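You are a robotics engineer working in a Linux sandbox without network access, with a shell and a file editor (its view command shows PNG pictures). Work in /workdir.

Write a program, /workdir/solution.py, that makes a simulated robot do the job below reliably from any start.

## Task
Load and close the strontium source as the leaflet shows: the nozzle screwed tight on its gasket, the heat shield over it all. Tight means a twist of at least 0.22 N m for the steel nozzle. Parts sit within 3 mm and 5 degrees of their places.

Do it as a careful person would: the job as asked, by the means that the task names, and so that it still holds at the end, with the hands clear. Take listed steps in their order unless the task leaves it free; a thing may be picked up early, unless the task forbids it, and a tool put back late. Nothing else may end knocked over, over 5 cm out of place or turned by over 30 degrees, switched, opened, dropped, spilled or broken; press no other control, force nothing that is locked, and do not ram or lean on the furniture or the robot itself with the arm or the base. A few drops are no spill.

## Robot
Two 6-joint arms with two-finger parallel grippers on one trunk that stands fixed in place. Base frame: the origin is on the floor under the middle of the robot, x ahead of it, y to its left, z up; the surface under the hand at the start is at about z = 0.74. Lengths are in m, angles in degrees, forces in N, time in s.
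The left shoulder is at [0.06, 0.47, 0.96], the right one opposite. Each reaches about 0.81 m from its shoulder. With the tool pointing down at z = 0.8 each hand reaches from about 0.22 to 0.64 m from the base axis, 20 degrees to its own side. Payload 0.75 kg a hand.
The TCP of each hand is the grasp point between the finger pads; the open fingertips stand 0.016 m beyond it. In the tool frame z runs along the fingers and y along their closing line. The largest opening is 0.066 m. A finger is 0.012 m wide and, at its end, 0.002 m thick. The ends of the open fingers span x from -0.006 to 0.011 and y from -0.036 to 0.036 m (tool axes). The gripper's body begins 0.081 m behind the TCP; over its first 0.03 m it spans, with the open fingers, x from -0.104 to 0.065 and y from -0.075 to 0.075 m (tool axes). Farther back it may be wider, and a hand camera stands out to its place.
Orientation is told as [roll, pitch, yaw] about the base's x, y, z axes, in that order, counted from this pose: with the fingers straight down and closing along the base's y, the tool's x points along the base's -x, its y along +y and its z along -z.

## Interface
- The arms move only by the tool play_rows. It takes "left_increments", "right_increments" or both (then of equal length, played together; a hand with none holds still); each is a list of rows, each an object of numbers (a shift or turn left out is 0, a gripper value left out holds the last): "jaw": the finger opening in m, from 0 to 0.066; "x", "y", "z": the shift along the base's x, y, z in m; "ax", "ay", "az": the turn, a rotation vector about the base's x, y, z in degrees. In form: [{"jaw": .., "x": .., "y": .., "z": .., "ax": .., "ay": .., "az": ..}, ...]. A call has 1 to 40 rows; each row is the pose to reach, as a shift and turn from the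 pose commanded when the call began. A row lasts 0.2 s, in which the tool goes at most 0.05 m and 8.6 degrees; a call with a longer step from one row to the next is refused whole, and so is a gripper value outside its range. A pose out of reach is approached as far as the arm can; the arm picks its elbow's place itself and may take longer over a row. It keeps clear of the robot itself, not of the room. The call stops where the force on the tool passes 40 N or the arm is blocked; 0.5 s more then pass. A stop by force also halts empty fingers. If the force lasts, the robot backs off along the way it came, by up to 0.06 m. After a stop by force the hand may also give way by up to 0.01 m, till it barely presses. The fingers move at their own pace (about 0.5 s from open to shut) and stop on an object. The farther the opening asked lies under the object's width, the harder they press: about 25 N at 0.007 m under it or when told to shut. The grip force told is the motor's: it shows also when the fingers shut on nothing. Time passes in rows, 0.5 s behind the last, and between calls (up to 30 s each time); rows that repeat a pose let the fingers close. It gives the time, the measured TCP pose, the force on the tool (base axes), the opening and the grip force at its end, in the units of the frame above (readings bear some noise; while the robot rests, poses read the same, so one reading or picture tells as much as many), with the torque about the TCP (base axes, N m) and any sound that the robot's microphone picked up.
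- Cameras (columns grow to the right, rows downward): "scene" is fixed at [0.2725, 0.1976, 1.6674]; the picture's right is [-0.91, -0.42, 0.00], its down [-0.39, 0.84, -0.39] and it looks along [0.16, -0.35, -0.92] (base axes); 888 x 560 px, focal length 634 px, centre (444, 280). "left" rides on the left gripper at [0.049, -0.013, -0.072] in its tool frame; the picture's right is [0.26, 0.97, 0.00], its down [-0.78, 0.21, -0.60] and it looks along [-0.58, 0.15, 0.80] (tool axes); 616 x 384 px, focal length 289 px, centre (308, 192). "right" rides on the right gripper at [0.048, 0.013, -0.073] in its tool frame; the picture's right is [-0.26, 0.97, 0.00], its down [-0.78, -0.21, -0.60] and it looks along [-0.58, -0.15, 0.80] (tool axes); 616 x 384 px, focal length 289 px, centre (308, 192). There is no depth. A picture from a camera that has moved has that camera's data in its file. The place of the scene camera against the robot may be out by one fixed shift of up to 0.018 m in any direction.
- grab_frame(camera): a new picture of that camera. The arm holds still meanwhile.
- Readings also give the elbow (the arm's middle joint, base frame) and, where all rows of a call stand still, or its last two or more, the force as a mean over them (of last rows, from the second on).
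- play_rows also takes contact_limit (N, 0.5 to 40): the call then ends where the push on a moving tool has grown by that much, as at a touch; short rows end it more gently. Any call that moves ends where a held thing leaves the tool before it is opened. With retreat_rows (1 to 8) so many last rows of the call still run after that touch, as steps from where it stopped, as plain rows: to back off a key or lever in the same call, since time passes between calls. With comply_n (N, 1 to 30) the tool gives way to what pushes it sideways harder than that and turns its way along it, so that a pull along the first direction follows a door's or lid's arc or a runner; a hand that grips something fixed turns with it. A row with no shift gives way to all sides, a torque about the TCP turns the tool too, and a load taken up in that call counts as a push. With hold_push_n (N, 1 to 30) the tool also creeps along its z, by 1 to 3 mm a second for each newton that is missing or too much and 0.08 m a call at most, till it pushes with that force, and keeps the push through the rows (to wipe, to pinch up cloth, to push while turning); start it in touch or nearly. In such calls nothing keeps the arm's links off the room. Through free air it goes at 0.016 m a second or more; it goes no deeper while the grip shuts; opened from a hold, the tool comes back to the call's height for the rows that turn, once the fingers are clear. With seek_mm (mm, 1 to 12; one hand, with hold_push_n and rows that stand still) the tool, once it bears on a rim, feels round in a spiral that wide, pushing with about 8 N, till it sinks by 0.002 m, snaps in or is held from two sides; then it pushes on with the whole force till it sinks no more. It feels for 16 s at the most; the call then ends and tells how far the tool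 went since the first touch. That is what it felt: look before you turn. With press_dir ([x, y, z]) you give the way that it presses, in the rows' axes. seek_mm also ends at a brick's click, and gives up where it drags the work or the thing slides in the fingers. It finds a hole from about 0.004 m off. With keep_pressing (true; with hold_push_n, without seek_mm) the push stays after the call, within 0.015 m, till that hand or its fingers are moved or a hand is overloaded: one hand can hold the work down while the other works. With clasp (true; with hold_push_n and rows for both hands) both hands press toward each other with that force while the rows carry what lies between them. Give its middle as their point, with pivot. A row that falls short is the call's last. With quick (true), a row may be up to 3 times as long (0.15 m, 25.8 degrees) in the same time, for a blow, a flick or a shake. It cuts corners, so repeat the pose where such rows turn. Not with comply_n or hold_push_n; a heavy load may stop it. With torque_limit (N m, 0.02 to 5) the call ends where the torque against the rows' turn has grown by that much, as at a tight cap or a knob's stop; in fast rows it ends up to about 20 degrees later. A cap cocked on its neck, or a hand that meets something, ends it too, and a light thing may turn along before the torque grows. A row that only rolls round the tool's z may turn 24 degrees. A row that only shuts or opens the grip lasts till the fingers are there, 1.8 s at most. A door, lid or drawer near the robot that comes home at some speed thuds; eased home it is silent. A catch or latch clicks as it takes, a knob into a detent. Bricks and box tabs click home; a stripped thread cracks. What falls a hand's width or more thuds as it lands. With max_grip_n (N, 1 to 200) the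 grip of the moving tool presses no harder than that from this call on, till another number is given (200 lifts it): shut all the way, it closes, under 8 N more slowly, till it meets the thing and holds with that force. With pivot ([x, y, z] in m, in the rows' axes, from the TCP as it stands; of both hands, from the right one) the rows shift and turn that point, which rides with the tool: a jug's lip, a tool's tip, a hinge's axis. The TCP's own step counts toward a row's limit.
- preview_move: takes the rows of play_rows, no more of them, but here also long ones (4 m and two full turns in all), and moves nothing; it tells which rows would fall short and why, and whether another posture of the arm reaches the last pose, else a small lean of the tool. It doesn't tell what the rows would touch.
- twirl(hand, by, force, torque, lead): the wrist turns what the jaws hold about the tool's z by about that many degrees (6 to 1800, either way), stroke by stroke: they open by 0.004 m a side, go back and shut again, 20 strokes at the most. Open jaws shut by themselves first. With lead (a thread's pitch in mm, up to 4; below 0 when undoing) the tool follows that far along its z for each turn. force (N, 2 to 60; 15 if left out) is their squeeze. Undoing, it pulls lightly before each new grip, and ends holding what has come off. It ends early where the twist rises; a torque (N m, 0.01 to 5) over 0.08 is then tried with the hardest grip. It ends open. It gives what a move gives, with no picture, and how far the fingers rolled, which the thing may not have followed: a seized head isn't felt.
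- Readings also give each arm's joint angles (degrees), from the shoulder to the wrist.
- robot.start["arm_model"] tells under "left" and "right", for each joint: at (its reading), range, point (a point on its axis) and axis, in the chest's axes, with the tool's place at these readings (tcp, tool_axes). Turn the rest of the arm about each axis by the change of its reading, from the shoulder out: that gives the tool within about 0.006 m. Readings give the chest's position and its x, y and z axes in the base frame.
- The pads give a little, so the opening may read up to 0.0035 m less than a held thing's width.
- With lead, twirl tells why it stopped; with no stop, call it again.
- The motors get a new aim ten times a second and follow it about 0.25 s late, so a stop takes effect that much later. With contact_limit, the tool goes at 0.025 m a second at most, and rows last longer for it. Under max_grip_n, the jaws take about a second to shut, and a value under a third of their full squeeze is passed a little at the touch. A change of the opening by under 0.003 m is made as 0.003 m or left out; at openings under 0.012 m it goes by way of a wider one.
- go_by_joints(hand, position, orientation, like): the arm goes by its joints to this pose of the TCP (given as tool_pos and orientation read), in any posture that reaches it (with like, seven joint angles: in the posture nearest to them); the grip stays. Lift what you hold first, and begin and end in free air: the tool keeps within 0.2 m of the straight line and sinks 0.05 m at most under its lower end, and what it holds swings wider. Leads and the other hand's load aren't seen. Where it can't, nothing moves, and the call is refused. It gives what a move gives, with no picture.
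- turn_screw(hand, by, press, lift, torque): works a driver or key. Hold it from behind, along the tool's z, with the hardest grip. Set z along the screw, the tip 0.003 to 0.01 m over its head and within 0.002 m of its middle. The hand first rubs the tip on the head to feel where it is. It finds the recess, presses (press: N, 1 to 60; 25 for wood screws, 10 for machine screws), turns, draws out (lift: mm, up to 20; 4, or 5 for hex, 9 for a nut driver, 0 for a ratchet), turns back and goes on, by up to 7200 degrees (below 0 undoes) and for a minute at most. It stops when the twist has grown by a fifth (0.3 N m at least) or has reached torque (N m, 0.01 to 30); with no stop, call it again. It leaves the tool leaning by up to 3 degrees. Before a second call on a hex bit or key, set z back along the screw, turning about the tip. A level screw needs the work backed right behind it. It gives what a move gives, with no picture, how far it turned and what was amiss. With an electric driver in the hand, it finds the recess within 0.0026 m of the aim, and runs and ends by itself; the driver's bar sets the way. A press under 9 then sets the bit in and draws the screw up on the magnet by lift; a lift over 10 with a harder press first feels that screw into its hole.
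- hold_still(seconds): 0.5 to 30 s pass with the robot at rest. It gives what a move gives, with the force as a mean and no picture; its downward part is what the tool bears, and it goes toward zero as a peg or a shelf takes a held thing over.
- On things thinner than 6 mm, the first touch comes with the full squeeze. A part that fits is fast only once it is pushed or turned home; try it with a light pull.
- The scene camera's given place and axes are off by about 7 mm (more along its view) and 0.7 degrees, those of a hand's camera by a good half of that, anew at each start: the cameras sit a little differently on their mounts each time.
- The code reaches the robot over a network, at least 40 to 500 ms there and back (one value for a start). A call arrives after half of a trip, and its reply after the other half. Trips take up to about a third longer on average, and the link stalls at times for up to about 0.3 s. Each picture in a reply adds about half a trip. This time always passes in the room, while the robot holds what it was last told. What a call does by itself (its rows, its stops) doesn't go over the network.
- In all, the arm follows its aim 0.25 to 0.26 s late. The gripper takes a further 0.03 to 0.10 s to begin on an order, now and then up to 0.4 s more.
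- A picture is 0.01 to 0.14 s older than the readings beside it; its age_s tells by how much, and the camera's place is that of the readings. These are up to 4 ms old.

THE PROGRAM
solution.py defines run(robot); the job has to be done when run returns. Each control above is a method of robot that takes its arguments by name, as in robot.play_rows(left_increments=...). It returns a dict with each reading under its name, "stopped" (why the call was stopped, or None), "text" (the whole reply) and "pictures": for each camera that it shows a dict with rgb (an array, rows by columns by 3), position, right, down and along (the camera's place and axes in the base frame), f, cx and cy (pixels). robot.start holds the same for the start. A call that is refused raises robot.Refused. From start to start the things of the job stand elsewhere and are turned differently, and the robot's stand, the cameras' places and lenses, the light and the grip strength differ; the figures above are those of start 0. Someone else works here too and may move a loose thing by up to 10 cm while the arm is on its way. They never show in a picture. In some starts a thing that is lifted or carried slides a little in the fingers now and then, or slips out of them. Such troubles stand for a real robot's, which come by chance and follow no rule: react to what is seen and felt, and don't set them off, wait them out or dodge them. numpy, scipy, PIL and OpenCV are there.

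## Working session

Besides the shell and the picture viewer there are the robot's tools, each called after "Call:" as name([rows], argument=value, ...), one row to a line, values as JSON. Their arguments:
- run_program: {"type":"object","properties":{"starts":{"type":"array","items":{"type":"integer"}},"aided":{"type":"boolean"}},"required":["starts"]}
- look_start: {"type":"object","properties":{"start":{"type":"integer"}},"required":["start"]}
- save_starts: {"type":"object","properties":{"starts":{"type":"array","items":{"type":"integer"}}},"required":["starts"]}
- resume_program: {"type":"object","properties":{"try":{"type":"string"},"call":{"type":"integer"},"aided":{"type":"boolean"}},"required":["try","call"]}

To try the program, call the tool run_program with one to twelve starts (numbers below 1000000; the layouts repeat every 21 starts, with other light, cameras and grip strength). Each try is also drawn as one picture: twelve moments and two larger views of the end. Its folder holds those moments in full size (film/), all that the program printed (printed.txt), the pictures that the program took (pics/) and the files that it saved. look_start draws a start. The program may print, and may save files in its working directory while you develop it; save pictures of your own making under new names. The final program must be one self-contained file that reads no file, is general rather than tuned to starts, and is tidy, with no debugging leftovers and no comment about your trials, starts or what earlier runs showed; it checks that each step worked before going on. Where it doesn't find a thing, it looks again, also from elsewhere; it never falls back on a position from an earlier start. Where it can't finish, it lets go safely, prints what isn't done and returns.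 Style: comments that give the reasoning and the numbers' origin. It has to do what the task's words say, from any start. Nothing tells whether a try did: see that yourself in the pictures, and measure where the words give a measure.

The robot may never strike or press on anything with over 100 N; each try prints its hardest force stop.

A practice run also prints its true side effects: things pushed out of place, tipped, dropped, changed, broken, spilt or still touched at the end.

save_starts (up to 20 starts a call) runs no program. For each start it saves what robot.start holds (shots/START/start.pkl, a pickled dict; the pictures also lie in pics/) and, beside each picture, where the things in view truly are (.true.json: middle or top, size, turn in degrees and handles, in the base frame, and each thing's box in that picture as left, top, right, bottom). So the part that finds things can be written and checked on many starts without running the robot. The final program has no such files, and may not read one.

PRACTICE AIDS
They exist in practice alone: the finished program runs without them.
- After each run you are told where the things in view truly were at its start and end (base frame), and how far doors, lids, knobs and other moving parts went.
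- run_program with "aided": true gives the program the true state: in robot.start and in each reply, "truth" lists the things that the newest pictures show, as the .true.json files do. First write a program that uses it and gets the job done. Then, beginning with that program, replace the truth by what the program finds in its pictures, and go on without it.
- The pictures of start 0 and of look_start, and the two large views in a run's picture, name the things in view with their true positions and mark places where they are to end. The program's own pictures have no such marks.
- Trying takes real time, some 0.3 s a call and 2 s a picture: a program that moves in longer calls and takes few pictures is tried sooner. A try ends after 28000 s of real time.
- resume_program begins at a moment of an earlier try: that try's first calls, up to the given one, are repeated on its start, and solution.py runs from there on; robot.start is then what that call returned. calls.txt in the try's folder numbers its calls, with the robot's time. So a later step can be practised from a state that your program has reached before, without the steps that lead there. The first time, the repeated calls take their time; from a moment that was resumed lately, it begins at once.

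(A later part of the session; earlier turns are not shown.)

```bash
cd /workdir && cat src/e_parts.py src/f_room.py
```

```text
# ------------------------------------------------------------------- parts

# The point between the finger pads that is laid on a part's axis: their middle, 4 mm behind the tips.
PINCH = np.array([4.4, 0, 11]) * MM


class Part:
    """A turned part. Its frame lies in the middle of the end that goes down, with z along its axis.

    sections: (from, to, radius, colour) in mm, measured in calibrated close-ups.
    rings: further circles on its ends, as (height, radius).
    hold: (height, width) of the place where the fingers take it.
    """

    def __init__(self, name, sections, rings, hold):
        self.name = name
        self.sections = [(low * MM, high * MM, radius * MM, colour) for low, high, radius, colour in sections]
        self.rings = np.array(rings).reshape(-1, 2) * MM
        self.grip_height, self.grip_width = np.array(hold) * MM
        self.length = self.sections[-1][1]
        self.radius = max(section[2] for section in self.sections)
        self.key = max(self.sections, key=lambda section: section[2])     # the stoutest section
        # The colour that must not be round it: most parts have the mat there, gasket and slug their black stands.
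        self.apart = self.key[3] if self.key[3] in ("copper", "olive") else "bare"
        self.grip_force = 25 if self.radius > 15 * MM else 15
        self.pose = None                         # where it was last seen at rest
        self.score = 0                           # how well the scene camera made it out there
        self.not_at = []                         # places where a close look did not find it
        self.handled = False

    def middle(self, pose):
        """The middle of the stoutest section."""
        return carry(pose, (self.key[0] + self.key[1]) / 2 * UP)

    def attitudes(self, lying):
        """The poses in which it stands or lies at the origin."""
        if not lying:
            return [np.eye(4)]
        return [frame(self.radius * UP, about_z(angle) @ about_y(np.pi / 2)) @ frame(-self.middle(np.eye(4)))
                for angle in np.arange(0, 360, 15) * DEG]

    def hold(self, lean):
        """Its pose in the tool frame when the fingers take it at this lean from its axis."""
        return invert(frame(self.grip_height * UP, tool_axes(0, lean)) @ frame(-PINCH))

    def hides(self, points, eye):
        return np.any([behind(points, eye, radius - 0.1 * MM, low + 0.05 * MM, high - 0.05 * MM)
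                       for low, high, radius, _ in self.sections], axis=0)

    def shape(self, eye):
        rows = [circle(height * UP, radius, 20) for height, radius in self.rings]
        for low, high, radius, colour in self.sections:
            change = WARM if colour in ("red", "copper") else ANY
            count = int(np.clip(radius / (0.35 * MM), 10, 50))
            rows += [circle(low * UP, radius, count), circle(high * UP, radius, count, change),
                     flanks(eye, radius, low, high, int(np.clip((high - low) / (2 * MM), 1, 20)), change)]
        rows = np.vstack(rows)
        return rows[~self.hides(rows[:, :3], eye)]

    def paint(self, eye, pixel):
        """Groups of points (points, colour, weight) that should show a colour, or with a weight below 0 should not."""
        groups, (_, _, _, main) = [], self.key
        for low, high, radius, colour in self.sections:
            side = np.vstack([circle((low + (high - low) * share) * UP, radius, 12) for share in (0.2, 0.5, 0.8)])
            points = [side[(unit(eye - side[:, :3]) * side[:, 6:9]).sum(1) > 0.3, :3]]
            for height in (low, high):
                inner = max([ring for at, ring in self.rings if at == height], default=0.4 * radius)
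                points.append(circle(height * UP, (inner + radius) / 2, 12)[:, :3])
            points = np.vstack(points)
            points = points[~self.hides(points, eye)]
            if len(points) > 3:
                groups.append((points, colour, 1.0 if colour == main else 0.3))
        rows = self.shape(eye)[::2]
        sight = unit(rows[:, :3] - eye)
        points = rows[:, :3] + unit(np.cross(sight, np.cross(rows[:, 6:9], sight))) * max(3 * pixel, 0.25 * self.radius)
        points = points[~self.hides(2 * points - eye, eye)]
        total = sum(weight for _, _, weight in groups)
        groups = [(points, colour, weight / total) for points, colour, weight in groups] + [(points, self.apart, -1.5)]
        # Only the brass tip tells the nozzle's two ends apart: it must show at one, and not at the other.
        for low, high, radius, colour in self.sections:
            if colour == "brass":
                for weight, heights in ((1, np.linspace(low, high, 3)), (-1, self.key[1] - np.linspace(low, high, 3) + 1 * MM)):
                    points = np.vstack([circle(height * UP, 0.6 * radius, 6)[:, :3] for height in heights])
                    shown = ~behind(points, eye, self.key[2], *self.key[:2])
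                    groups.append((points[shown], colour, 0.7 * weight * shown.mean()))
        return groups

    def balls(self):
        """Balls (place, radius) that fill the part."""
        return np.array([[0, 0, height, radius] for low, high, radius, _ in self.sections
                         for height in np.linspace(min(low + radius, (low + high) / 2), max(high - radius, (low + high) / 2), 3)])

    def posts(self):
        """Upright cylinders (x, y, radius, top) that cover the part where it stands or lies."""
        if self.pose[2, 2] > 0.9:
            return [[*self.pose[:2, 3], radius, self.pose[2, 3] + high] for _, high, radius, _ in self.sections]
        return [[*carry(self.pose, ball[:3])[:2], ball[3], carry(self.pose, ball[:3])[2] + ball[3]] for ball in self.balls()]


class Ring(Part):
    """A flat ring. Its edges are rounded, so only its outer and inner silhouettes are sharp."""

    def shape(self, eye):
        rows = []
        for radius, side in ((self.radius, 1), (self.rings[0, 1], -1)):
            wall = circle((0, 0, 0), radius, 40, WARM)
            wall[:, 6:9] *= side
            facing = ((eye - wall[:, :3]) * wall[:, 6:9]).sum(1) > 0
            wall[:, 2] = np.where(facing == (eye[2] > 0), 0, self.length)
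            rows.append(wall)
        return np.vstack(rows)


class Plate:
    """A flat rectangle of one colour, given by its middle and half of each side."""

    def __init__(self, middle, half_width, half_length, colour, margin):
        self.middle, self.halves = np.array(middle), np.array([half_width, half_length])
        self.colour, self.margin = colour, margin

    def shape(self, eye):
        along = np.linspace(-0.9, 0.9, 14)[:, None]
        return np.vstack([edge(self.middle + side * out + along * run, unit(run), unit(side * out), ANY)
                          for out, run in (self.halves, self.halves[::-1]) for side in (-1, 1)])

    def paint(self, eye, pixel):
        rows = self.shape(eye)
        return [(rows[:, :3] + side * self.margin * rows[:, 6:9], self.colour, weight)
                for side, weight in ((-0.6, 1.0), (1.0, -1.0))]


# The leaflet is a card tent: half its depth, half its length and its height. Its frame lies on the table
# under the ridge, with x pointing away from the robot; the lower half of its front is looked for.
LEAFLET = np.array([0.0965, 0.21, 0.265])
LEAFLET_FRONT = Plate(LEAFLET * [-0.75, 0, 0.25], LEAFLET * [0.25, 0, 0.25], LEAFLET * [0, 1, 0], "bare", 0.012)
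# The loading block's top. The slug stands 4 mm over the table in a hole 57 mm from the block's middle.
BLOCK_TOP = Plate(22 * MM * UP, (0, 21 * MM, 0), (76 * MM, 0, 0), "black", 0.012)
SLUG_HOLE = np.array([57, 0, 4]) * MM
# The gasket lies 18 mm over the table on the shoulder of its peg.
PEG, PEG_SHOULDER = Part("peg", [(0, 4.5, 24, "black"), (4.5, 18, 11.3, "black")], [], (0, 0)), 18 * MM


def likeness(view, thing, pose, shifts, grain=None):
    """For each shift of the pose, how well the picture's colours, and its edges if given, fit the thing (to 1)."""
    scores = np.zeros(len(shifts))
    for points, colour, weight in thing.paint(carry(invert(pose), view.eye), norm(pose[:3, 3] - view.eye) / view.focal):
        if len(points):
            scores += weight * view.pick(view.project(carry(pose, points) + shifts[:, None]), view.colours[colour]).mean(1)
    return scores if grain is None else (scores + edge_scores(view, thing.shape, pose, shifts, grain)) / 2


def spots(view, colours, size, centre, reach, allowed):
    """The places, on the level of the centre, where a patch of this radius and the first colour stands out
    most from the second colour."""
    line = np.arange(-reach, reach, size / 3)
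    places = np.stack(np.meshgrid(line, line, [0.0]), -1)[:, :, 0] + centre
    inner, outer = (view.pick(view.project(places), view.colours[colour]).astype(np.float32) for colour in colours)
    contrast = (cv2.GaussianBlur((inner + outer) / 2, (0, 0), 1.8) - cv2.GaussianBlur(outer, (0, 0), 5)).ravel()
    places = places.reshape(-1, 3)
    kept = (contrast > 0.03) & (norm(places - centre) < reach) & allowed(places)
    return places[kept][peaks(places[kept], contrast[kept], 1.5 * size, 12)] if kept.any() else []


def best_match(view, thing, poses, reach, grain):
    """The best (score, pose) of a thing within a level shift of one of these poses."""
    found = []
    for pose in poses:
        shifts = grid(reach, reach / 4)
        scores = likeness(view, thing, pose, shifts)
        found.append((scores.max(), shifted(pose, shifts[scores.argmax()])))
    finer = []
    for _, pose in sorted(found, key=lambda match: -match[0])[:4]:
        shifts = grid(reach / 2, reach / 12)
        scores = likeness(view, thing, pose, shifts, grain)
        finer.append((scores.max(), shifted(pose, shifts[scores.argmax()])))
    return max(finer, key=lambda match: match[0])


def find_part(view, part, centre, reach, lying, allowed):
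    """Matches (score, pose) of a part that stands or lies on the level of the centre."""
    low, high, radius, colour = part.key
    attitudes = part.attitudes(lying)
    height = radius if lying else max(high - radius, (low + high) / 2)
    grain = view.grain(np.clip(0.08 * radius / norm(centre - view.eye) * view.focal, 1, 2.5))
    return [best_match(view, part, [shifted(pose, place - height * UP) for pose in attitudes], 0.5 * radius + 3 * MM, grain)
            for place in spots(view, (colour, part.apart), radius, centre + height * UP, reach, allowed)]


def best_fit(views, part, poses, shifts, spread, colours=True):
    """The best (score, fit) of a part in close views, starting from these poses and shifts.

    spread: a function that gives the covariance of a pose. colours: whether the part has the mat behind it.
    The score is the mean of the likeness and the fit's share: over 0.5 for the part itself, under 0.45 for anything else.
    """
    grains, found = [view.grain(2.0) for view in views], []

    def liking(pose, shifts):
        return np.mean([likeness(view, part, pose, shifts, grain) if colours else edge_scores(view, part.shape, pose, shifts, grain)
                        for view, grain in zip(views, grains)], axis=0)

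    for pose in poses:
        scores = liking(pose, shifts)
        found += [(scores[index], shifted(pose, shifts[index])) for index in peaks(shifts, scores, 4 * MM, 4)]
    fits = [fit_shape(views, part.shape, pose, spread(pose)) for _, pose in sorted(found, key=lambda match: -match[0])[:8]]
    return max((((fit.share + liking(fit.pose, np.zeros((1, 3)))[0]) / 2, fit) for fit in fits), key=lambda match: match[0])


def fit_resting(views, part, guess, reach):
    """The (score, fit) of a part that rests within a level shift of a guess."""
    middle, lying = part.middle(guess), tilt_of(guess) > 45 * DEG
    poses = [shifted(pose, middle - part.middle(pose)) for pose in part.attitudes(lying)]
    sigmas = [5 * MM, 5 * MM, 1.2 * MM, 0.3 * DEG, 0.3 * DEG, (8 if lying else 0.1) * DEG]
    pixel = norm(middle - views[-1].eye) / views[-1].focal
    return best_fit(views, part, poses, grid(reach, (5 if lying else 3) * pixel),
                    lambda pose: spread_about(pose, frame(part.middle(pose)), sigmas))


def fit_held(views, part, tool, hold):
    """The (score, fit) of a part in the fingers: it may slide along their faces and swing about their closing line."""
    pinch = tool @ frame(PINCH)
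    poses = [pinch @ frame(axes=about_y(swing)) @ frame(-PINCH) @ hold for swing in np.arange(-24, 25, 3) * DEG]
    shifts = grid(10 * MM, 1.2 * MM)[:, [0, 2, 1]] @ tool[:3, :3].T
    sigmas = [4 * MM, 0.8 * MM, 4 * MM, 2 * DEG, 6 * DEG, 2 * DEG]
    return best_fit(views, part, poses, shifts, lambda pose: spread_about(pose, pinch, sigmas), colours=False)


def find_leaflet(view, source):
    """It stands behind the source and faces the robot, give or take 30 degrees."""
    shifts, found = grid(0.24, 0.008), []
    for angle in np.arange(-30, 31, 3) * DEG:
        pose = frame([source[0, 3] + 0.28, source[1, 3], TABLE], about_z(angle))
        scores = likeness(view, LEAFLET_FRONT, pose, shifts)
        found.append((scores.max(), shifted(pose, shifts[scores.argmax()])))
    pose = max(found, key=lambda match: match[0])[1]
    return best_match(view, LEAFLET_FRONT, [pose @ frame(axes=about_z(k * DEG)) for k in (-2, -1, 0, 1, 2)], 0.012, view.grain(1.5))


def find_block(view, slug, centre, reach, allowed):
    """The loading block's (score, pose), turned so that the slug is at the end that its x axis points to."""
    grain, turns = view.grain(1.2), [about_z(angle) for angle in np.arange(0, 180, 6) * DEG]
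    matches = [best_match(view, BLOCK_TOP, [frame(place - BLOCK_TOP.middle, axes) for axes in turns], 0.035, grain)
               for place in spots(view, ("black", "bare"), 0.035, centre + BLOCK_TOP.middle, reach, allowed)]
    if not matches:
        return 0, None
    score, pose = max(matches, key=lambda match: match[0])
    score, pose = best_match(view, BLOCK_TOP, [pose @ frame(axes=about_z(k * DEG)) for k in (-3, -1, 1, 3)], 0.012, grain)
    ends = [pose, pose @ frame(axes=about_z(np.pi))]
    return score, max(ends, key=lambda end: best_match(view, slug, [end @ frame(SLUG_HOLE)], 0.008, grain)[0])


def make_parts():
    heater = [(0, 32, 3.75, "steel"), (32, 47, 6, "red")]
    return [Part("first heater", heater, [], (40, 12)),
            Part("second heater", heater, [], (40, 12)),
            Part("crucible", [(0, 47.3, 9, "white")], [(47.3, 6.1)], (41, 18)),
            Part("slug", [(0, 53.2, 5.9, "olive")], [(54.2, 4.9)], (48, 12)),
            Ring("gasket", [(0, 1.7, 13.25, "copper")], [(1.7, 9.55), (0, 9.55)], (1.5, 26.5)),
            Part("nozzle", [(0, 37, 17.5, "steel"), (39.2, 44, 4.4, "brass")], [(0, 13.6), (10.3, 17.5), (39.2, 15.6)], (26, 35)),
            Part("shield", [(0, 92.5, 38.2, "steel"), (92.5, 115, 14, "steel")], [(115, 8.8)], (103, 28))]


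# ---------------------------------------------------------------- planning

# Balls (x, y, z, radius in mm, margins included) that cover a finger, y counted from its inner face,
# and the rest of the hand: rail, both camera housings and the wrist.
FINGER_BALLS = np.array([(x, y, z, 1.2) for z, xs, ys in ((14.5, (0.3, 4.6, 9), (1,)), (8, (-2, 4, 10.5), (1.3, 4.2)))
                         for x in xs for y in ys]
                        + [(x, 5.5, 0, 4.5) for x in (-3, 3.5, 10)] + [(x, 9, -13, 8) for x in (-5, 2.5, 10)]
                        + [(-5, 14, -30, 13), (9, 14, -30, 13), (-9, 21, -52, 21), (13, 21, -52, 21)]) * MM
HAND_BALLS = np.array([(x, y, -97, 26) for x in (-14, 14) for y in (-56, -19, 19, 56)]
                      + [(52, y, -78, 22) for y in (-12, 12)] + [(-85, y, -106, 27) for y in (-8, 8)]
                      + [(-50, 0, -112, 26), (0, 0, -140, 42), (0, 0, -195, 42)]) * MM
# A posture drawn in toward the shoulder, whatever the waist and the rolls: the hand is 0.3 m over the table.
TUCKED = np.array([np.nan, -25, 112, np.nan, 85, np.nan]) * DEG
PARKED = {name: frame([0.25, 0.5 * side, 1.08], tool_axes(0.15 * side, 0)) for name, side in SIDE.items()}


def moved_balls(pose, balls):
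    return np.c_[carry(pose, balls[:, :3]), balls[:, 3]]


def arm_balls(arm, joints, width, loaded=False):
    """Balls in the base frame that cover an arm and, if loaded, what it holds."""
    tool = arm.pose_at(joints)
    fingers = FINGER_BALLS + [0, width / 2, 0, 0]
    load = [moved_balls(arm.hold, arm.part.balls())] if loaded and arm.part else []
    hand = np.vstack([fingers, fingers * [1, -1, 1, 1], HAND_BALLS] + load)
    elbow, wrist = elbow_of(arm.name, joints + arm.zero), carry(tool, -HAND * UP)
    forearm = np.c_[np.linspace(elbow, wrist, 6)[:-1], np.full(5, 0.045)]
    return np.vstack([moved_balls(tool, hand), forearm])


def behind_balls(balls, points, eye):
    sight, offset = unit(eye - points), balls[:, :3] - points[:, None]
    along = np.maximum((offset * sight[:, None]).sum(-1), 0)
    return ((offset ** 2).sum(-1) - along ** 2 < balls[:, 3] ** 2).any(1)


def behind_part(part, pose, points, eye):
    return part.hides(carry(invert(pose), points), carry(invert(pose), eye))


def behind_posts(posts, points, eye):
    return np.any([behind(points, eye, radius, TABLE - 0.01, top, (x, y)) for x, y, radius, top in posts], axis=0)


class Room:
    """What the arms must keep off, and ways round it."""

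    def __init__(self, arms, parts):
        self.arms, self.parts = arms, parts
        self.source = self.leaflet = None
        self.stands = {}                         # the posts of the slug's block and of the gasket's peg, by part

    def other(self, arm):
        return next(one for one in self.arms if one is not arm)

    def source_posts(self):
        """Upright cylinders (x, y, radius, top): base plate, flange, body and neck."""
        x, y, top = self.source[:3, 3]
        return [[x, y, PLATE_RADIUS, TABLE + PLATE_HEIGHT], [x, y, FLANGE_RADIUS, top - BODY_HEIGHT + 2 * MM],
                [x, y, BODY_RADIUS, top], [x, y, NECK_RADIUS, top + NECK_HEIGHT]]

    def posts(self, but=None):
        posts = self.source_posts() + [post for stand in self.stands.values() for post in stand]
        resting = [part for part in self.parts if part.pose is not None and part is not but]
        return np.array(posts + [post for part in resting for post in part.posts()])

    def over_leaflet(self, points):
        x, y, z = np.moveaxis(carry(invert(self.leaflet), points), -1, 0)
        slope = (np.abs(x) * LEAFLET[2] + z * LEAFLET[0] - LEAFLET[0] * LEAFLET[2]) / np.hypot(LEAFLET[0], LEAFLET[2])
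        return np.max([slope, np.abs(y) - LEAFLET[1], z - LEAFLET[2]], axis=0)

    def behind_leaflet(self, points, eye):
        return (self.over_leaflet(points + unit(eye - points) * np.arange(0, 0.4, 0.02)[:, None, None]) < 0.005).any(0)

    def screened(self, view, but):
        """The view, knowing what all things but one (a part, or None for the source) hide in it."""
        view = copy.copy(view)
        poses = {part: part.pose for part in self.parts} | {arm.part: arm.pose @ arm.hold for arm in self.arms if arm.part}
        view.screens = [partial(behind_part, part, pose) for part, pose in poses.items() if part is not but and pose is not None]
        view.screens += [partial(behind_balls, arm_balls(arm, arm.joints, arm.width)) for arm in self.arms if arm is not view.arm]
        if but is not None:
            view.screens.append(partial(behind_posts, self.source_posts()[1:] + self.stands.get(but, [])))
        return view

    def checker(self, arm=None, but=None, coming=()):
        """A function that tells by how much balls clear the things but one. For an arm's balls it minds the
        other arm too, where it is and at the tool poses that it is coming to."""
        posts, other = self.posts(but), self.other(arm)
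        others = np.vstack([arm_balls(other, joints, other.width, loaded=True)
                            for joints in [other.joints] + [other.joints_for(tool) for tool in coming]])
        # The neighbouring job's chassis (0.1 m high) and plugs begin 0.33 m to the source's right.
        edge_y, edge_x = self.source[1, 3] - 0.325, self.source[0, 3] + 0.02

        def clearance(balls):
            place, radius = balls[:, :3], balls[:, 3]
            beside, over = norm(place[:, None, :2] - posts[:, :2]) - posts[:, 2], place[:, 2:] - posts[:, 3]
            free = [np.where((beside > 0) & (over > 0), np.hypot(beside, over), np.maximum(beside, over)).min(1),
                    place[:, 2] - TABLE,
                    np.maximum(place[:, 1] - edge_y, place[:, 2] - TABLE - 0.02),
                    np.max([place[:, 1] - edge_y, edge_x - place[:, 0], place[:, 2] - TABLE - 0.11], axis=0),
                    self.over_leaflet(place) - 0.008]
            if arm:
                free.append((norm(place[:, None] - others[:, :3]) - others[:, 3]).min(1) - 0.012)
            return (np.min(free, axis=0) - radius).min()

        return clearance

    def route(self, arm, goal):
        """Joint readings, a row each, from here to a posture; None if there is no free way.

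        The way is the shortest through a few postures: both ends drawn back, raised or tucked in.
        """
        clearance = self.checker(arm)
        postures = [arm.joints, goal]
        for joints, far_end in zip(postures[:2], postures[::-1]):
            tool = arm.pose_at(joints)
            postures += [arm.joints_for(shifted(backed(tool, back), rise * UP))
                         for back, rise in itertools.product((0, 0.05, 0.12), (0, 0.07, 0.15)) if back or rise]
            postures += [joints + share * np.nan_to_num(TUCKED - joints) for share in (0.3, 0.6, 1)]
            postures.append(np.r_[joints[0], np.where(np.isnan(TUCKED), far_end, TUCKED)[1:]])
        postures[2:] = [joints for joints in postures[2:] if ease(joints) > 0]

        def free(joints):
            return clearance(arm_balls(arm, joints, max(arm.width, arm.jaw), loaded=True))

        def rows(start, end):
            span = max(np.abs(end - start).max() / (6 * DEG), norm(arm.pose_at(start)[:3, 3] - arm.pose_at(end)[:3, 3]) / 0.03)
            return int(span) + 1

        def lack(joints):
            # Fast moves stray by a centimetre or so; near its ends a way need be no freer than they are.
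            wanted = [at_end + 0.15 * norm(arm.pose_at(joints)[:3, 3] - place) - 2 * MM for place, at_end in ends]
            return max(min([0.02] + wanted) - free(joints), 0)

        ends = [(arm.pose_at(joints)[:3, 3], free(joints)) for joints in postures[:2]]
        lengths, lacks = np.array([[rows(a, b) + 2.0 for a in postures] for b in postures]), {}
        while True:
            # Only the legs of the way that is shortest so far are checked; a tight one then counts as longer.
            before, corners = dijkstra(lengths, indices=1, return_predecessors=True)[1], [0]
            while corners[-1] != 1:
                corners.append(before[corners[-1]])
            legs = list(zip(corners, corners[1:]))
            if all(leg in lacks for leg in legs):
                break
            for a, b in set(legs) - set(lacks):
                lacks[a, b] = lacks[b, a] = max(map(lack, np.linspace(postures[a], postures[b], 2 * rows(postures[a], postures[b]) + 1)))
                lengths[a, b] = lengths[b, a] = lengths[a, b] + 4000 * lacks[a, b]
        LOG('      route', arm.name, corners, 'lack %.1f' % (max(lacks[leg] for leg in legs) / MM))
        if max(lacks[leg] for leg in legs) > 0.012:
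            return None
        # Each leg's first row repeats the corner, so that the trailing arm does not cut it.
        return [joints for a, b in legs for joints in np.linspace(postures[a], postures[b], rows(postures[a], postures[b]) + 1)][1:]

    def travel(self, arm, pose, jaw=None):
        path = self.route(arm, arm.joints_for(pose))
        if path is None:
            raise Trouble("there is no free way for the %s arm" % arm.name)
        # A short last row brings the arm gently to rest.
        arm.follow(path[:-1] + [0.2 * ([arm.joints] + path)[-2] + 0.8 * path[-1], path[-1]], jaw, rest=2)

    def park(self, arm):
        """Out of the scene camera's and the other arm's way."""
        if norm(arm.pose[:3, 3] - PARKED[arm.name][:3, 3]) > 0.05:
            self.travel(arm, PARKED[arm.name])

    def visit(self, arm, target, azimuth, lean, distance, tilt=0.0, jaw=OPEN, coming=()):
        """Go to a free pose, as like the wished one as may be, whose camera sees the target over the fingertips."""
        clearance, blocked = self.checker(arm, coming=coming), []
        sight = arm.mount[:3, :3] @ unit(np.array([0, -0.4, 1.0]))
        changes = itertools.product(np.arange(-75, 76, 15) * DEG, np.arange(-40, 61, 10) * DEG, np.arange(0, 0.16, 0.025))
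        for swing, more, farther in sorted(changes, key=lambda c: c[0] ** 2 + c[1] ** 2 + (8 * c[2]) ** 2):
            axes = tool_axes(azimuth + swing, lean + more) @ about_x(tilt)
            pose = frame(target - axes @ (arm.mount[:3, 3] + sight * (distance + farther)), axes)
            joints, ray = arm.joints_for(pose), np.linspace(target, carry(pose, arm.mount[:3, 3]), 12)[3:]
            if ease(joints) < 0 or any(np.abs(joints - tried).max() < 20 * DEG for tried in blocked) or len(blocked) > 3:
                continue
            if clearance(arm_balls(arm, joints, OPEN)) > 0.012 and self.checker(arm)(np.c_[ray, np.zeros(9)]) > 0:
                if self.route(arm, joints):
                    LOG('      visit', arm.name, round(swing / DEG), round(more / DEG), farther, (joints / DEG).round())
                    return self.travel(arm, pose, jaw)
                blocked.append(joints)
        raise Trouble("the %s hand cannot get a view" % arm.name)
```

```bash
cd /workdir && cat src/g_plan.py src/h_job.py
```

```text
# The fingers open by this much more than a part's width to take it, and to let it go.
TAKING_ROOM, LEAVING_ROOM = 14 * MM, 7 * MM
# The hand comes and goes along its fingers by this much, and lifts a part by as much.
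BACK_OFF = 45 * MM
# A screwing stroke has at most this many poses, 7.5 degrees apart.
STROKE = 21


class Seat:
    """Where a part goes. Heights are those of its lower end: seated, where the close fit begins (gate),
    and where it clears all that stands on the source (clear)."""

    def __init__(self, place, gate, clear, bite=2 * MM, play=2 * MM):
        self.place, self.gate, self.clear = np.array(place), gate, clear
        self.bite, self.play = bite, play        # the part is in when it is this far past the gate and this near the axis

    def at(self, height):
        return np.r_[self.place[:2], height]


def backed(tool, by=BACK_OFF):
    return shifted(tool, -by * tool[:3, 2])


def awkwardness(arm, tools):
    """What it costs to bring the tool to these poses: about 1 for a posture that is just comfortable."""
    costs = []
    for tool in tools:
        joints = arm.joints_for(tool)
        if ease(joints) < 1 * DEG:
            return np.inf
        costs.append((max(0, 25 * DEG - ease(joints)) / (10 * DEG)) ** 2 + (joints[3] / (70 * DEG)) ** 2 + (joints[5] / (90 * DEG)) ** 2)
    return max(costs)


def tightness(arm, clearance, tools, widths):
    """What it costs that the hand comes near to things."""
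    least = min(clearance(arm_balls(arm, arm.joints_for(tool), width)) for tool in tools for width in widths)
    return np.inf if least < 0 else (max(0, 6 * MM - least) / (2.5 * MM)) ** 2


def cheapest(options, extra):
    """The least (cost, option), where each (cost, option) gets an extra cost that is slow to work out."""
    best = (np.inf, None)
    for cost, option in sorted(options, key=lambda pair: pair[0]):
        if cost >= best[0]:
            break
        best = min(best, (cost + extra(option), option), key=lambda pair: pair[0])
    return best


def spun_tools(pose, hold):
    """The tool's poses all round a part's axis."""
    return [pose @ frame(axes=about_z(spin)) @ invert(hold) for spin in np.arange(0, 360, 7.5) * DEG]


def plan_taking(room, arm, part, hold):
    """The (cost, tool pose) for taking a part from where it rests."""
    clearance, width = room.checker(), part.grip_width + TAKING_ROOM
    options = [(awkwardness(arm, [tool, backed(tool), shifted(tool, BACK_OFF * UP)]), tool) for tool in spun_tools(part.pose, hold)]
    return cheapest(options, lambda tool: tightness(arm, clearance, [tool, backed(tool, 0.02), backed(tool)], [width]))


def plan_seating(room, arm, part, hold, seat):
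    """The (cost, tool pose) for letting a part go at its seat, or a little over it where the fingers have no room."""
    clearance, options = room.checker(but=part), []
    for tool in spun_tools(frame(seat.place), hold):
        cost = awkwardness(arm, [tool, shifted(tool, (seat.clear + 0.025 - seat.place[2]) * UP), backed(tool)])
        options += [(cost + (drop / (5 * MM)) ** 2, shifted(tool, drop * UP)) for drop in np.array([0, 2, 4, 6, 9, 12, 16]) * MM
                    if drop <= max(4 * MM, (seat.gate - seat.place[2]) / 2)]
    widths = [part.grip_width, part.grip_width + LEAVING_ROOM]
    return cheapest(options, lambda tool: tightness(arm, clearance, [tool, backed(tool, 0.02)], widths))


def plan_grasp(room, part, seat, arms):
    """The (arm, tool pose, hold) that serves best both where the part rests and at its seat."""
    def cost_of(option):
        arm, lean = option
        taking = plan_taking(room, arm, part, part.hold(lean))[0]
        return taking if np.isinf(taking) else taking + plan_seating(room, arm, part, part.hold(lean), seat)[0]

    # At a lean of 15 degrees the hand's own camera sees both the part's lower end and its seat.
    options = [(((lean - 15 * DEG) / (25 * DEG)) ** 2, (arm, lean)) for arm in arms for lean in np.arange(-90, 106, 7.5) * DEG]
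    cost, option = cheapest(options, cost_of)
    if option is None:
        raise Trouble("no hand can bring the %s to its seat" % part.name)
    arm, lean = option
    LOG('   plan', part.name, arm.name, round(lean / DEG), 'cost %.1f' % cost)
    return arm, plan_taking(room, arm, part, part.hold(lean))[1], part.hold(lean)


def plan_strokes(room, part, arms):
    """The arm and its tool poses for the longest easy turn of a seated part, clockwise seen from above.

    Where the source is too far to be reached from straight above, the hand leans and sweeps round a cone.
    """
    clearance, options = room.checker(but=part), []
    for arm, lean in itertools.product(arms, np.arange(0, 41, 5) * DEG):
        tools, run = spun_tools(part.pose, part.hold(lean))[::-1], []
        for tool in tools + tools[:STROKE]:
            joints = arm.joints_for(tool)
            fits = ease(joints) > 4 * DEG and ease(arm.joints_for(backed(tool))) > 0 \
                and clearance(arm_balls(arm, joints, part.grip_width + TAKING_ROOM)) > 1 * MM
            run = (run + [tool])[-STROKE:] if fits else []
            if len(run) > 4:
                options.append((lean / (4 * DEG) - len(run) + awkwardness(arm, [run[0], run[-1]]), arm, run))
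    if not options:
        raise Trouble("no hand can turn the %s" % part.name)
    return min(options, key=lambda option: option[0])[1:]


# --------------------------------------------------------------------- job

# Views of the source for each arm's calibration: swing from the line to its shoulder, lean and sideways tilt
# (degrees), distance (m) and finger opening (m). They differ enough to tell the joints' offsets apart.
CALIBRATION_VIEWS = [(0, 10, 0, 0.24, OPEN), (35, 15, 6, 0.2, 0.04), (-35, 15, -6, 0.2, OPEN),
                     (-15, 35, 6, 0.18, 0.04), (20, 30, -6, 0.16, OPEN), (0, 5, 0, 0.16, OPEN)]
# Where a part is aimed, beside the measured mouth of its seat, at the first try and at the later ones.
SEARCH = np.array([(0, 0, 0), (0, 0, 0), (0.6, 0, 0), (-0.3, 0.5, 0), (-0.3, -0.5, 0)]) * MM


class Job:
    def __init__(self, robot):
        self.robot = robot
        self.arms = [Arm(robot, name) for name in SIDE]
        self.parts = make_parts()
        self.crucible, self.slug, self.gasket, self.nozzle, self.shield = self.parts[2:]
        self.room = Room(self.arms, self.parts)
        self.scene_error = np.zeros(3)           # from where the scene camera puts things to where they are
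        self.seated = []

    # ---- finding things

    def scene(self):
        for arm in self.arms:
            self.room.park(arm)
        return View(self.robot.grab_frame(camera="scene")["pictures"]["scene"]).moved(frame(self.scene_error))

    def begin(self):
        """Find source, leaflet and parts, and calibrate the arms."""
        room = self.room
        for arm in self.arms:
            # The hands start high over the table, and the way to their parking places leads up and back.
            goal = arm.joints_for(PARKED[arm.name])
            arm.follow(list(np.linspace(arm.joints, goal, int(np.abs(goal - arm.joints).max() / (6 * DEG)) + 2)[1:]), rest=2)
        for _ in range(3):
            view = self.scene()
            room.source, score = source_from_above(view)
            if score > 0.4:
                break
        room.leaflet = find_leaflet(view, room.source)[1]
        self.survey(view)
        from_above = room.source[:3, 3]
        self.calibrate()
        self.scene_error = (room.source[:3, 3] - from_above) * [1, 1, 0]
        room.leaflet = shifted(room.leaflet, self.scene_error)
        for part in self.parts:
            part.pose = None
        LOG('scene error', self.scene_error / MM)

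    def search(self, view, part):
        """Matches (score, pose), best first, of a loose part anywhere on this job's mat."""
        room, centre = self.room, np.r_[self.room.source[:2, 3], TABLE]
        view, others = room.screened(view, part), [one for one in self.parts if one is not part and one.pose is not None]

        def allowed(places):
            x, y, _ = (places - centre).T
            on_mat = (x > -0.25) & (y > -0.34) & (y < 0.38) & (np.hypot(x, y) > FLANGE_RADIUS)
            return on_mat & view.shows(places) & ~room.behind_leaflet(places, view.eye)

        if part is self.slug and not part.handled:
            score, block = find_block(view, part, centre, 0.45, allowed)
            if block is None:
                return []
            room.stands[part] = [[*carry(block, [x, 0, 0])[:2], 24 * MM, TABLE + 22 * MM] for x in np.linspace(-60, 60, 6) * MM]
            return [(score, block @ frame(SLUG_HOLE))]
        # At first the nozzle lies, the gasket is on its peg and the rest stand; later they may have fallen.
        rests = [(PEG_SHOULDER if part is self.gasket else 0, part is self.nozzle)]
        if part.handled:
            rests += [(0, False)] if part in (self.gasket, self.nozzle) else [(0, True)]
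        matches = [match for height, lying in rests for match in find_part(view, part, centre + height * UP, 0.45, lying, allowed)
                   if all(norm(part.middle(match[1]) - one.middle(one.pose)) > 0.9 * (part.radius + one.radius) for one in others)]
        return sorted(matches, key=lambda match: -match[0])

    def survey(self, view):
        """Bring the loose parts' places up to date from a scene picture, beginning with those easiest to tell."""
        grain, lost = view.grain(1.0), []
        for part in [self.shield, self.gasket, *self.parts[:2], self.slug, self.crucible, self.nozzle]:
            if part not in self.seated and (part.pose is None or best_match(view, part, [part.pose], 0.01, grain)[0] < 0.6 * part.score):
                part.pose = None
                lost.append(part)
        for part in lost:
            matches = [pose for score, pose in self.search(view, part) if score > 0.15
                       and all(norm(pose[:3, 3] - place) > 0.02 for place in part.not_at)]
            if matches:
                self.note(part, matches[0])
                part.score = best_match(view, part, [part.pose], 0.01, grain)[0]
                LOG('   survey', part.name, (part.pose[:3, 3] / MM).round(), 'tilt %d score %.2f' % (tilt_of(part.pose) / DEG, part.score))

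    def note(self, part, pose):
        part.pose = pose
        if part is self.gasket and pose[2, 3] > TABLE + PEG_SHOULDER / 2 and part not in self.seated:
            PEG.pose = frame([*pose[:2, 3], TABLE])
            self.room.stands[part] = PEG.posts()

    def calibrate(self):
        room = self.room
        calibration = Calibration(self.arms, room.source)
        for arm in self.arms:
            good, located = 0, False
            for swing, lean, tilt, distance, jaw in CALIBRATION_VIEWS * 2:
                target = room.source[:3, 3]
                azimuth = bearing(target - SHOULDER[arm.name]) + swing * DEG
                room.visit(arm, target, azimuth, lean * DEG, distance, tilt * DEG, jaw)
                view = arm.look()
                fingers = fit_fingers(view, search=not located)
                if fingers.share > 0.6:
                    located = True
                    calibration.add(view, fingers, fingers=True)
                    calibration.solve()
                    view.refresh()
                fit = fit_shape([view], source_shape, calibration.source, [5 * MM] * 3 + [2 * DEG] * 3, (8, 6, 4, 3, 2, 2))
                if fit.share < 0.7:
                    fit = first_source_fit(view, calibration.source)
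                LOG(arm.name, 'fingers %.2f source %.2f' % (fingers.share, fit.share), (gap(calibration.source, fit.pose) / ([MM] * 3 + [DEG] * 3)).round(2))
                if fit.share > 0.6:
                    good += 1
                    calibration.add(view, fit)
                    calibration.solve()
                    room.source = calibration.source
                if good >= len(CALIBRATION_VIEWS) and located:
                    break
            if good < 4 or not located:
                raise Trouble("the %s camera cannot be calibrated on the source" % arm.name)
            room.park(arm)
        LOG('cal', room.source[:3, 3], [(arm.zero / DEG).round(2) for arm in self.arms])

    def anchored(self, view, part):
        """A hand camera's view for measuring a part, with the last fraction of a millimetre taken from the source."""
        source = self.room.source
        fit = fit_shape([self.room.screened(view, None)], source_shape, source,
                        spread_about(source, frame(view.eye), [0.7 * MM] * 3 + [0.25 * DEG] * 3), (4, 3, 2, 2))
        LOG('      anchor', view.arm.name, 'share %.2f n %d' % (fit.share, fit.count), (gap(source, fit.pose) / ([MM] * 3 + [DEG] * 3)).round(2))
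        if fit.share > 0.5 and fit.count > 40:
            view = view.moved(source @ invert(fit.pose))
        return self.room.screened(view, part)

    # ---- taking a part

    def sight(self, arm, part, views, reach):
        """Look at a resting part once more and fit it in all these views."""
        views.append(self.room.screened(arm.look(), part))
        score, fit = fit_resting(views[-1:], part, part.pose, reach)
        KEEP('sight', views[-1], (part.name, fit.pose))
        LOG('   sight', part.name, 'score %.2f share %.2f' % (score, fit.share), (gap(part.pose, fit.pose)[:3] / MM).round(1))
        if score < 0.42:
            part.not_at.append(part.pose[:3, 3])
            part.pose = None
            raise Trouble("the %s is not where it was seen" % part.name)
        if len(views) > 1:
            if norm(part.middle(fit.pose) - part.middle(part.pose)) > 6 * MM:
                del views[:-1]                   # it has been moved since the earlier views
            score, fit = fit_resting(views, part, fit.pose, 4 * MM)
            LOG('     both score %.2f share %.2f' % (score, fit.share), (fit.place / MM).round(1))
        self.note(part, fit.pose)

    def take(self, part, seat):
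        """Pick a part up, after a look from the side and one along the way in. Gives the arm that holds it."""
        room, views = self.room, []
        arm, tool, hold = plan_grasp(room, part, seat, self.arms)
        middle = part.middle(part.pose)
        outward = bearing(middle - SHOULDER[arm.name])
        facing = bearing(np.cross(tool[:3, 1], UP))
        across = min((facing + side * 65 * DEG + flip for side in (-1, 1) for flip in (0, np.pi)), key=lambda az: abs(wrap(az - outward)))
        room.visit(arm, middle, across, 15 * DEG, 0.15 + 2 * part.radius)
        self.sight(arm, part, views, 0.03)
        for _ in range(3):
            before = part.pose
            arm, tool, hold = plan_grasp(room, part, seat, self.arms)
            room.park(room.other(arm))
            room.travel(arm, backed(tool), jaw=OPEN)
            self.sight(arm, part, views, 0.02)
            if norm(part.middle(before) - part.middle(part.pose)) < 5 * MM and before[:3, 2] @ part.pose[:3, 2] > 0.98:
                break
        else:
            raise Trouble("the %s does not keep its place" % part.name)
        # The same grasp on the part as it was last measured.
        swing = turn(np.cross(before[:3, 2], part.pose[:3, 2]))
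        tool = frame(part.pose[:3, 3], swing) @ frame(-before[:3, 3]) @ tool
        arm.move([backed(tool, 0.025)], 0.008, jaw=part.grip_width + TAKING_ROOM)
        arm.move([tool], 0.004, rest=2)
        LOG('   at grasp', (tool[:3, :3].T @ gap(tool, arm.pose)[:3] / MM).round(1), (gap(tool, arm.pose)[3:] / DEG).round(1))
        part.handled, part.not_at = True, []
        arm.grip(part.grip_force)
        LOG('   gripped', arm.width, arm.squeeze)
        arm.part, arm.hold, part.pose = part, hold, None
        self.check_grip(arm)
        arm.move([shifted(arm.pose, 0.02 * UP)], 0.004, free=False, rest=0)
        arm.move([shifted(arm.pose, (BACK_OFF - 0.02) * UP)], 0.008)
        self.check_grip(arm)
        return arm

    @staticmethod
    def check_grip(arm):
        # The pads give, so the opening reads up to 3.5 mm less than the part's width.
        if not -5 * MM < arm.width - arm.part.grip_width < 2.5 * MM:
            raise Trouble("the %s is not in the fingers" % arm.part.name)

    # ---- seating a part

    def measure(self, arm):
        """Where the held part is, seen by its own hand's camera and by the other hand's from the side."""
        part = arm.part
        self.check_grip(arm)
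        views = [self.anchored(one.look(), part) for one in (self.room.other(arm), arm)]
        score, fit = fit_held(views, part, arm.pose, arm.hold)
        for view in views:
            KEEP('held', view, (part.name, fit.pose))
        LOG('   held score %.2f share %.2f n %d' % (score, fit.share, fit.count), 'moved', (arm.pose[:3, :3].T @ gap(arm.pose @ arm.hold, fit.pose)[:3] / MM).round(2),
            (arm.pose[:3, :3].T @ gap(arm.pose @ arm.hold, fit.pose)[3:] / DEG).round(1), 'force', arm.force)
        LOG('     truth', TRUE(part, fit.pose, self.room.source))
        if fit.share < 0.4:
            raise Trouble("the %s cannot be made out in the fingers" % part.name)
        arm.hold = invert(arm.pose) @ fit.pose
        return fit.pose

    def observe(self, arm, seat, tool):
        """Bring the other hand's camera to where it sees the seat from the side, clear of the tool's way."""
        observer, target = self.room.other(arm), seat.at(seat.gate)
        outward, facing = bearing(target - SHOULDER[observer.name]), bearing(np.cross(tool[:3, 1], UP))
        across = min((facing + 90 * DEG, facing - 90 * DEG), key=lambda az: abs(wrap(az - outward)))
        azimuth = outward + np.clip(wrap(across - outward), -25 * DEG, 25 * DEG)
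        self.room.visit(observer, target, azimuth, 40 * DEG, 0.15 + 1.5 * arm.part.radius, coming=[tool, backed(tool)])

    def insert(self, arm, seat):
        room, part = self.room, arm.part
        tool = plan_seating(room, arm, part, arm.hold, seat)[1]
        if tool is None:
            raise Trouble("the %s cannot be seated as it is held" % part.name)
        release = (tool @ arm.hold)[2, 3]
        room.travel(arm, shifted(tool, (seat.clear + 0.025 - release) * UP))
        self.observe(arm, seat, tool)

        def upright(height):
            """The tool's pose that holds the part upright over its seat."""
            return frame(seat.at(height), righted(arm.pose @ arm.hold)[:3, :3]) @ invert(arm.hold)

        pose = self.measure(arm)
        arm.move([upright(seat.clear + 0.015), upright(seat.gate + 8 * MM)], 3 * MM, rest=2)
        for search in SEARCH:
            pose = self.measure(arm)
            if tilt_of(pose) > 1.5 * DEG or norm(pose[:3, 3] - seat.at(seat.gate + 7 * MM)) > 4 * MM:
                arm.move([upright(seat.gate + 14 * MM), upright(seat.gate + 8 * MM)], 2 * MM, rest=2)
                self.measure(arm)
            arm.thread(arm.hold[:3, 3], seat.at(seat.gate) + search, 3.5 * MM)
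            pose = self.measure(arm)
            off, depth = norm(pose[:2, 3] - seat.place[:2]), seat.gate - pose[2, 3]
            LOG('   off', ((pose[:2, 3] - seat.place[:2]) / MM).round(2), 'depth %.1f tilt %.1f' % (depth / MM, tilt_of(pose) / DEG))
            if depth > seat.bite and off < seat.play:
                break
            arm.move([shifted(arm.pose, (depth + 9 * MM) * UP)], 3 * MM, free=False)
        else:
            raise Trouble("the %s does not go in" % part.name)
        for height in np.linspace(pose[2, 3], release, int(max(pose[2, 3] - release + 0.011, 0) / 0.012) + 1)[1:]:
            arm.move([upright(height)], 2.5 * MM, free=False, rest=2)
            LOG('   down', (((arm.pose @ arm.hold)[:3, 3] - seat.at(height)) / MM).round(1), 'left %.1f' % ((height - seat.place[2]) / MM), arm.force)
        self.let_go(arm)

    def let_go(self, arm):
        part = arm.part
        part.pose, arm.part = arm.pose @ arm.hold, None
        arm.set_jaw(part.grip_width + LEAVING_ROOM)
        arm.move([backed(arm.pose)], 0.006, free=False)

    def verify(self, observer, part, seat):
        """Whether the part sits at its seat."""
        view = self.anchored(observer.look(), part)
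        score, fit = best_fit([view], part, [frame(seat.place)], np.outer(np.arange(-15, 30) * MM, UP),
                              lambda pose: spread_about(pose, frame(seat.at(seat.gate)), [0.5 * MM, 0.5 * MM, 3 * MM, 2 * DEG, 2 * DEG, 0.1 * DEG]))
        KEEP('seated', view, (part.name, fit.pose))
        LOG('   verify score %.2f share %.2f' % (score, fit.share), ((fit.place - seat.place) / MM).round(1), 'tilt %.1f' % (tilt_of(fit.pose) / DEG))
        LOG('     truth', TRUE(part, fit.pose, self.room.source))
        part.pose = frame(seat.at(fit.place[2]) if part is self.nozzle else seat.place)
        return True

    def seat_of(self, part):
        """The depths were measured on seated parts."""
        source = self.room.source
        top, neck = source[2, 3], source[2, 3] + NECK_HEIGHT
        clear = max([neck] + [one.pose[2, 3] + one.length for one in self.seated])
        if part in self.parts[:2]:
            return Seat(carry(source, HOLES[self.parts.index(part)] - 32 * MM * UP), top, clear)
        crucible = top - 20 * MM
        rim = crucible + self.crucible.length
        height, *rest = {self.crucible: (crucible, neck), self.slug: (crucible + 3.5 * MM, rim), self.gasket: (neck, rim),
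                         self.nozzle: (neck - 2 * MM, neck + self.gasket.length, -1 * MM),
                         self.shield: (top - BODY_HEIGHT, top, 2 * MM, 4 * MM)}[part]
        return Seat([*source[:2, 3], height], rest[0], clear, *rest[1:])

    def tighten(self):
        room, part = self.room, self.nozzle
        for arm in self.arms:
            room.park(arm)
        arm, tools = plan_strokes(room, part, self.arms)
        LOG('== tighten', arm.name, len(tools), 'lean %.0f' % (180 - tilt_of(tools[0]) / DEG))
        KEEP('state', None, SNAP(self))
        room.travel(arm, backed(tools[0]), jaw=part.grip_width + TAKING_ROOM)
        arm.move([tools[0]], 0.005, rest=2)
        tight = 0
        for stroke in range(16):
            arm.grip(20)
            LOG('   grip', arm.width, arm.squeeze, 'twist %.2f' % (arm.torque @ arm.pose[:3, 2]), arm.force, (gap(tools[0], arm.pose)[:3] / MM).round(1))
            try:
                arm.follow([arm.joints_for(shifted(tool, -1.5 * MM * UP)) for tool in tools[1:]], free=False, torque_limit=0.3)
            except Stopped:
                tight += 1
            LOG('   turned', (gap(tools[-1], arm.pose) / ([MM] * 3 + [DEG] * 3)).round(1), 'twist %.2f' % (arm.torque @ arm.pose[:3, 2]), arm.force, arm.torque)
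            arm.set_jaw(part.grip_width + TAKING_ROOM)
            view = self.anchored(arm.look(), part)
            score, fit = best_fit([view], part, [part.pose], np.outer(np.arange(-6, 7) * MM, UP),
                                  lambda pose: spread_about(pose, pose, [0.7 * MM, 0.7 * MM, 3 * MM, 2 * DEG, 2 * DEG, 0.1 * DEG]))
            KEEP('seated', view, (part.name, fit.pose))
            LOG('     seen %.2f %.2f' % (score, fit.share), ((fit.place - room.source[:3, 3]) / MM).round(1), 'truth', TRUE(part, fit.pose, room.source))
            if tight > 1:
                break
            if fit.share > 0.4:
                sunk = np.clip(fit.place[2] - part.pose[2, 3], -2 * MM, 2 * MM) * UP
                part.pose, tools = shifted(part.pose, sunk), [shifted(tool, sunk) for tool in tools]
            at = int(np.argmin([norm(gap(tool, arm.pose)[3:]) for tool in tools]))
            arm.follow([arm.joints_for(tool) for tool in tools[at::-1]], rest=2)
        arm.move([backed(arm.pose)], 0.006, free=False)

    def install(self, part):
        LOG('==', part.name)
        KEEP('state', None, SNAP(self))
        seat = self.seat_of(part)
        for _ in range(3):
            self.survey(self.scene())
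            try:
                if part.pose is None:
                    raise Trouble("the %s is not to be seen" % part.name)
                arm = self.take(part, seat)
                break
            except Trouble as trouble:
                LOG('TROUBLE', trouble)
                if any(arm.part for arm in self.arms):
                    raise
        self.insert(arm, seat)
        self.verify(self.room.other(arm), part, seat)
        self.seated.append(part)
```

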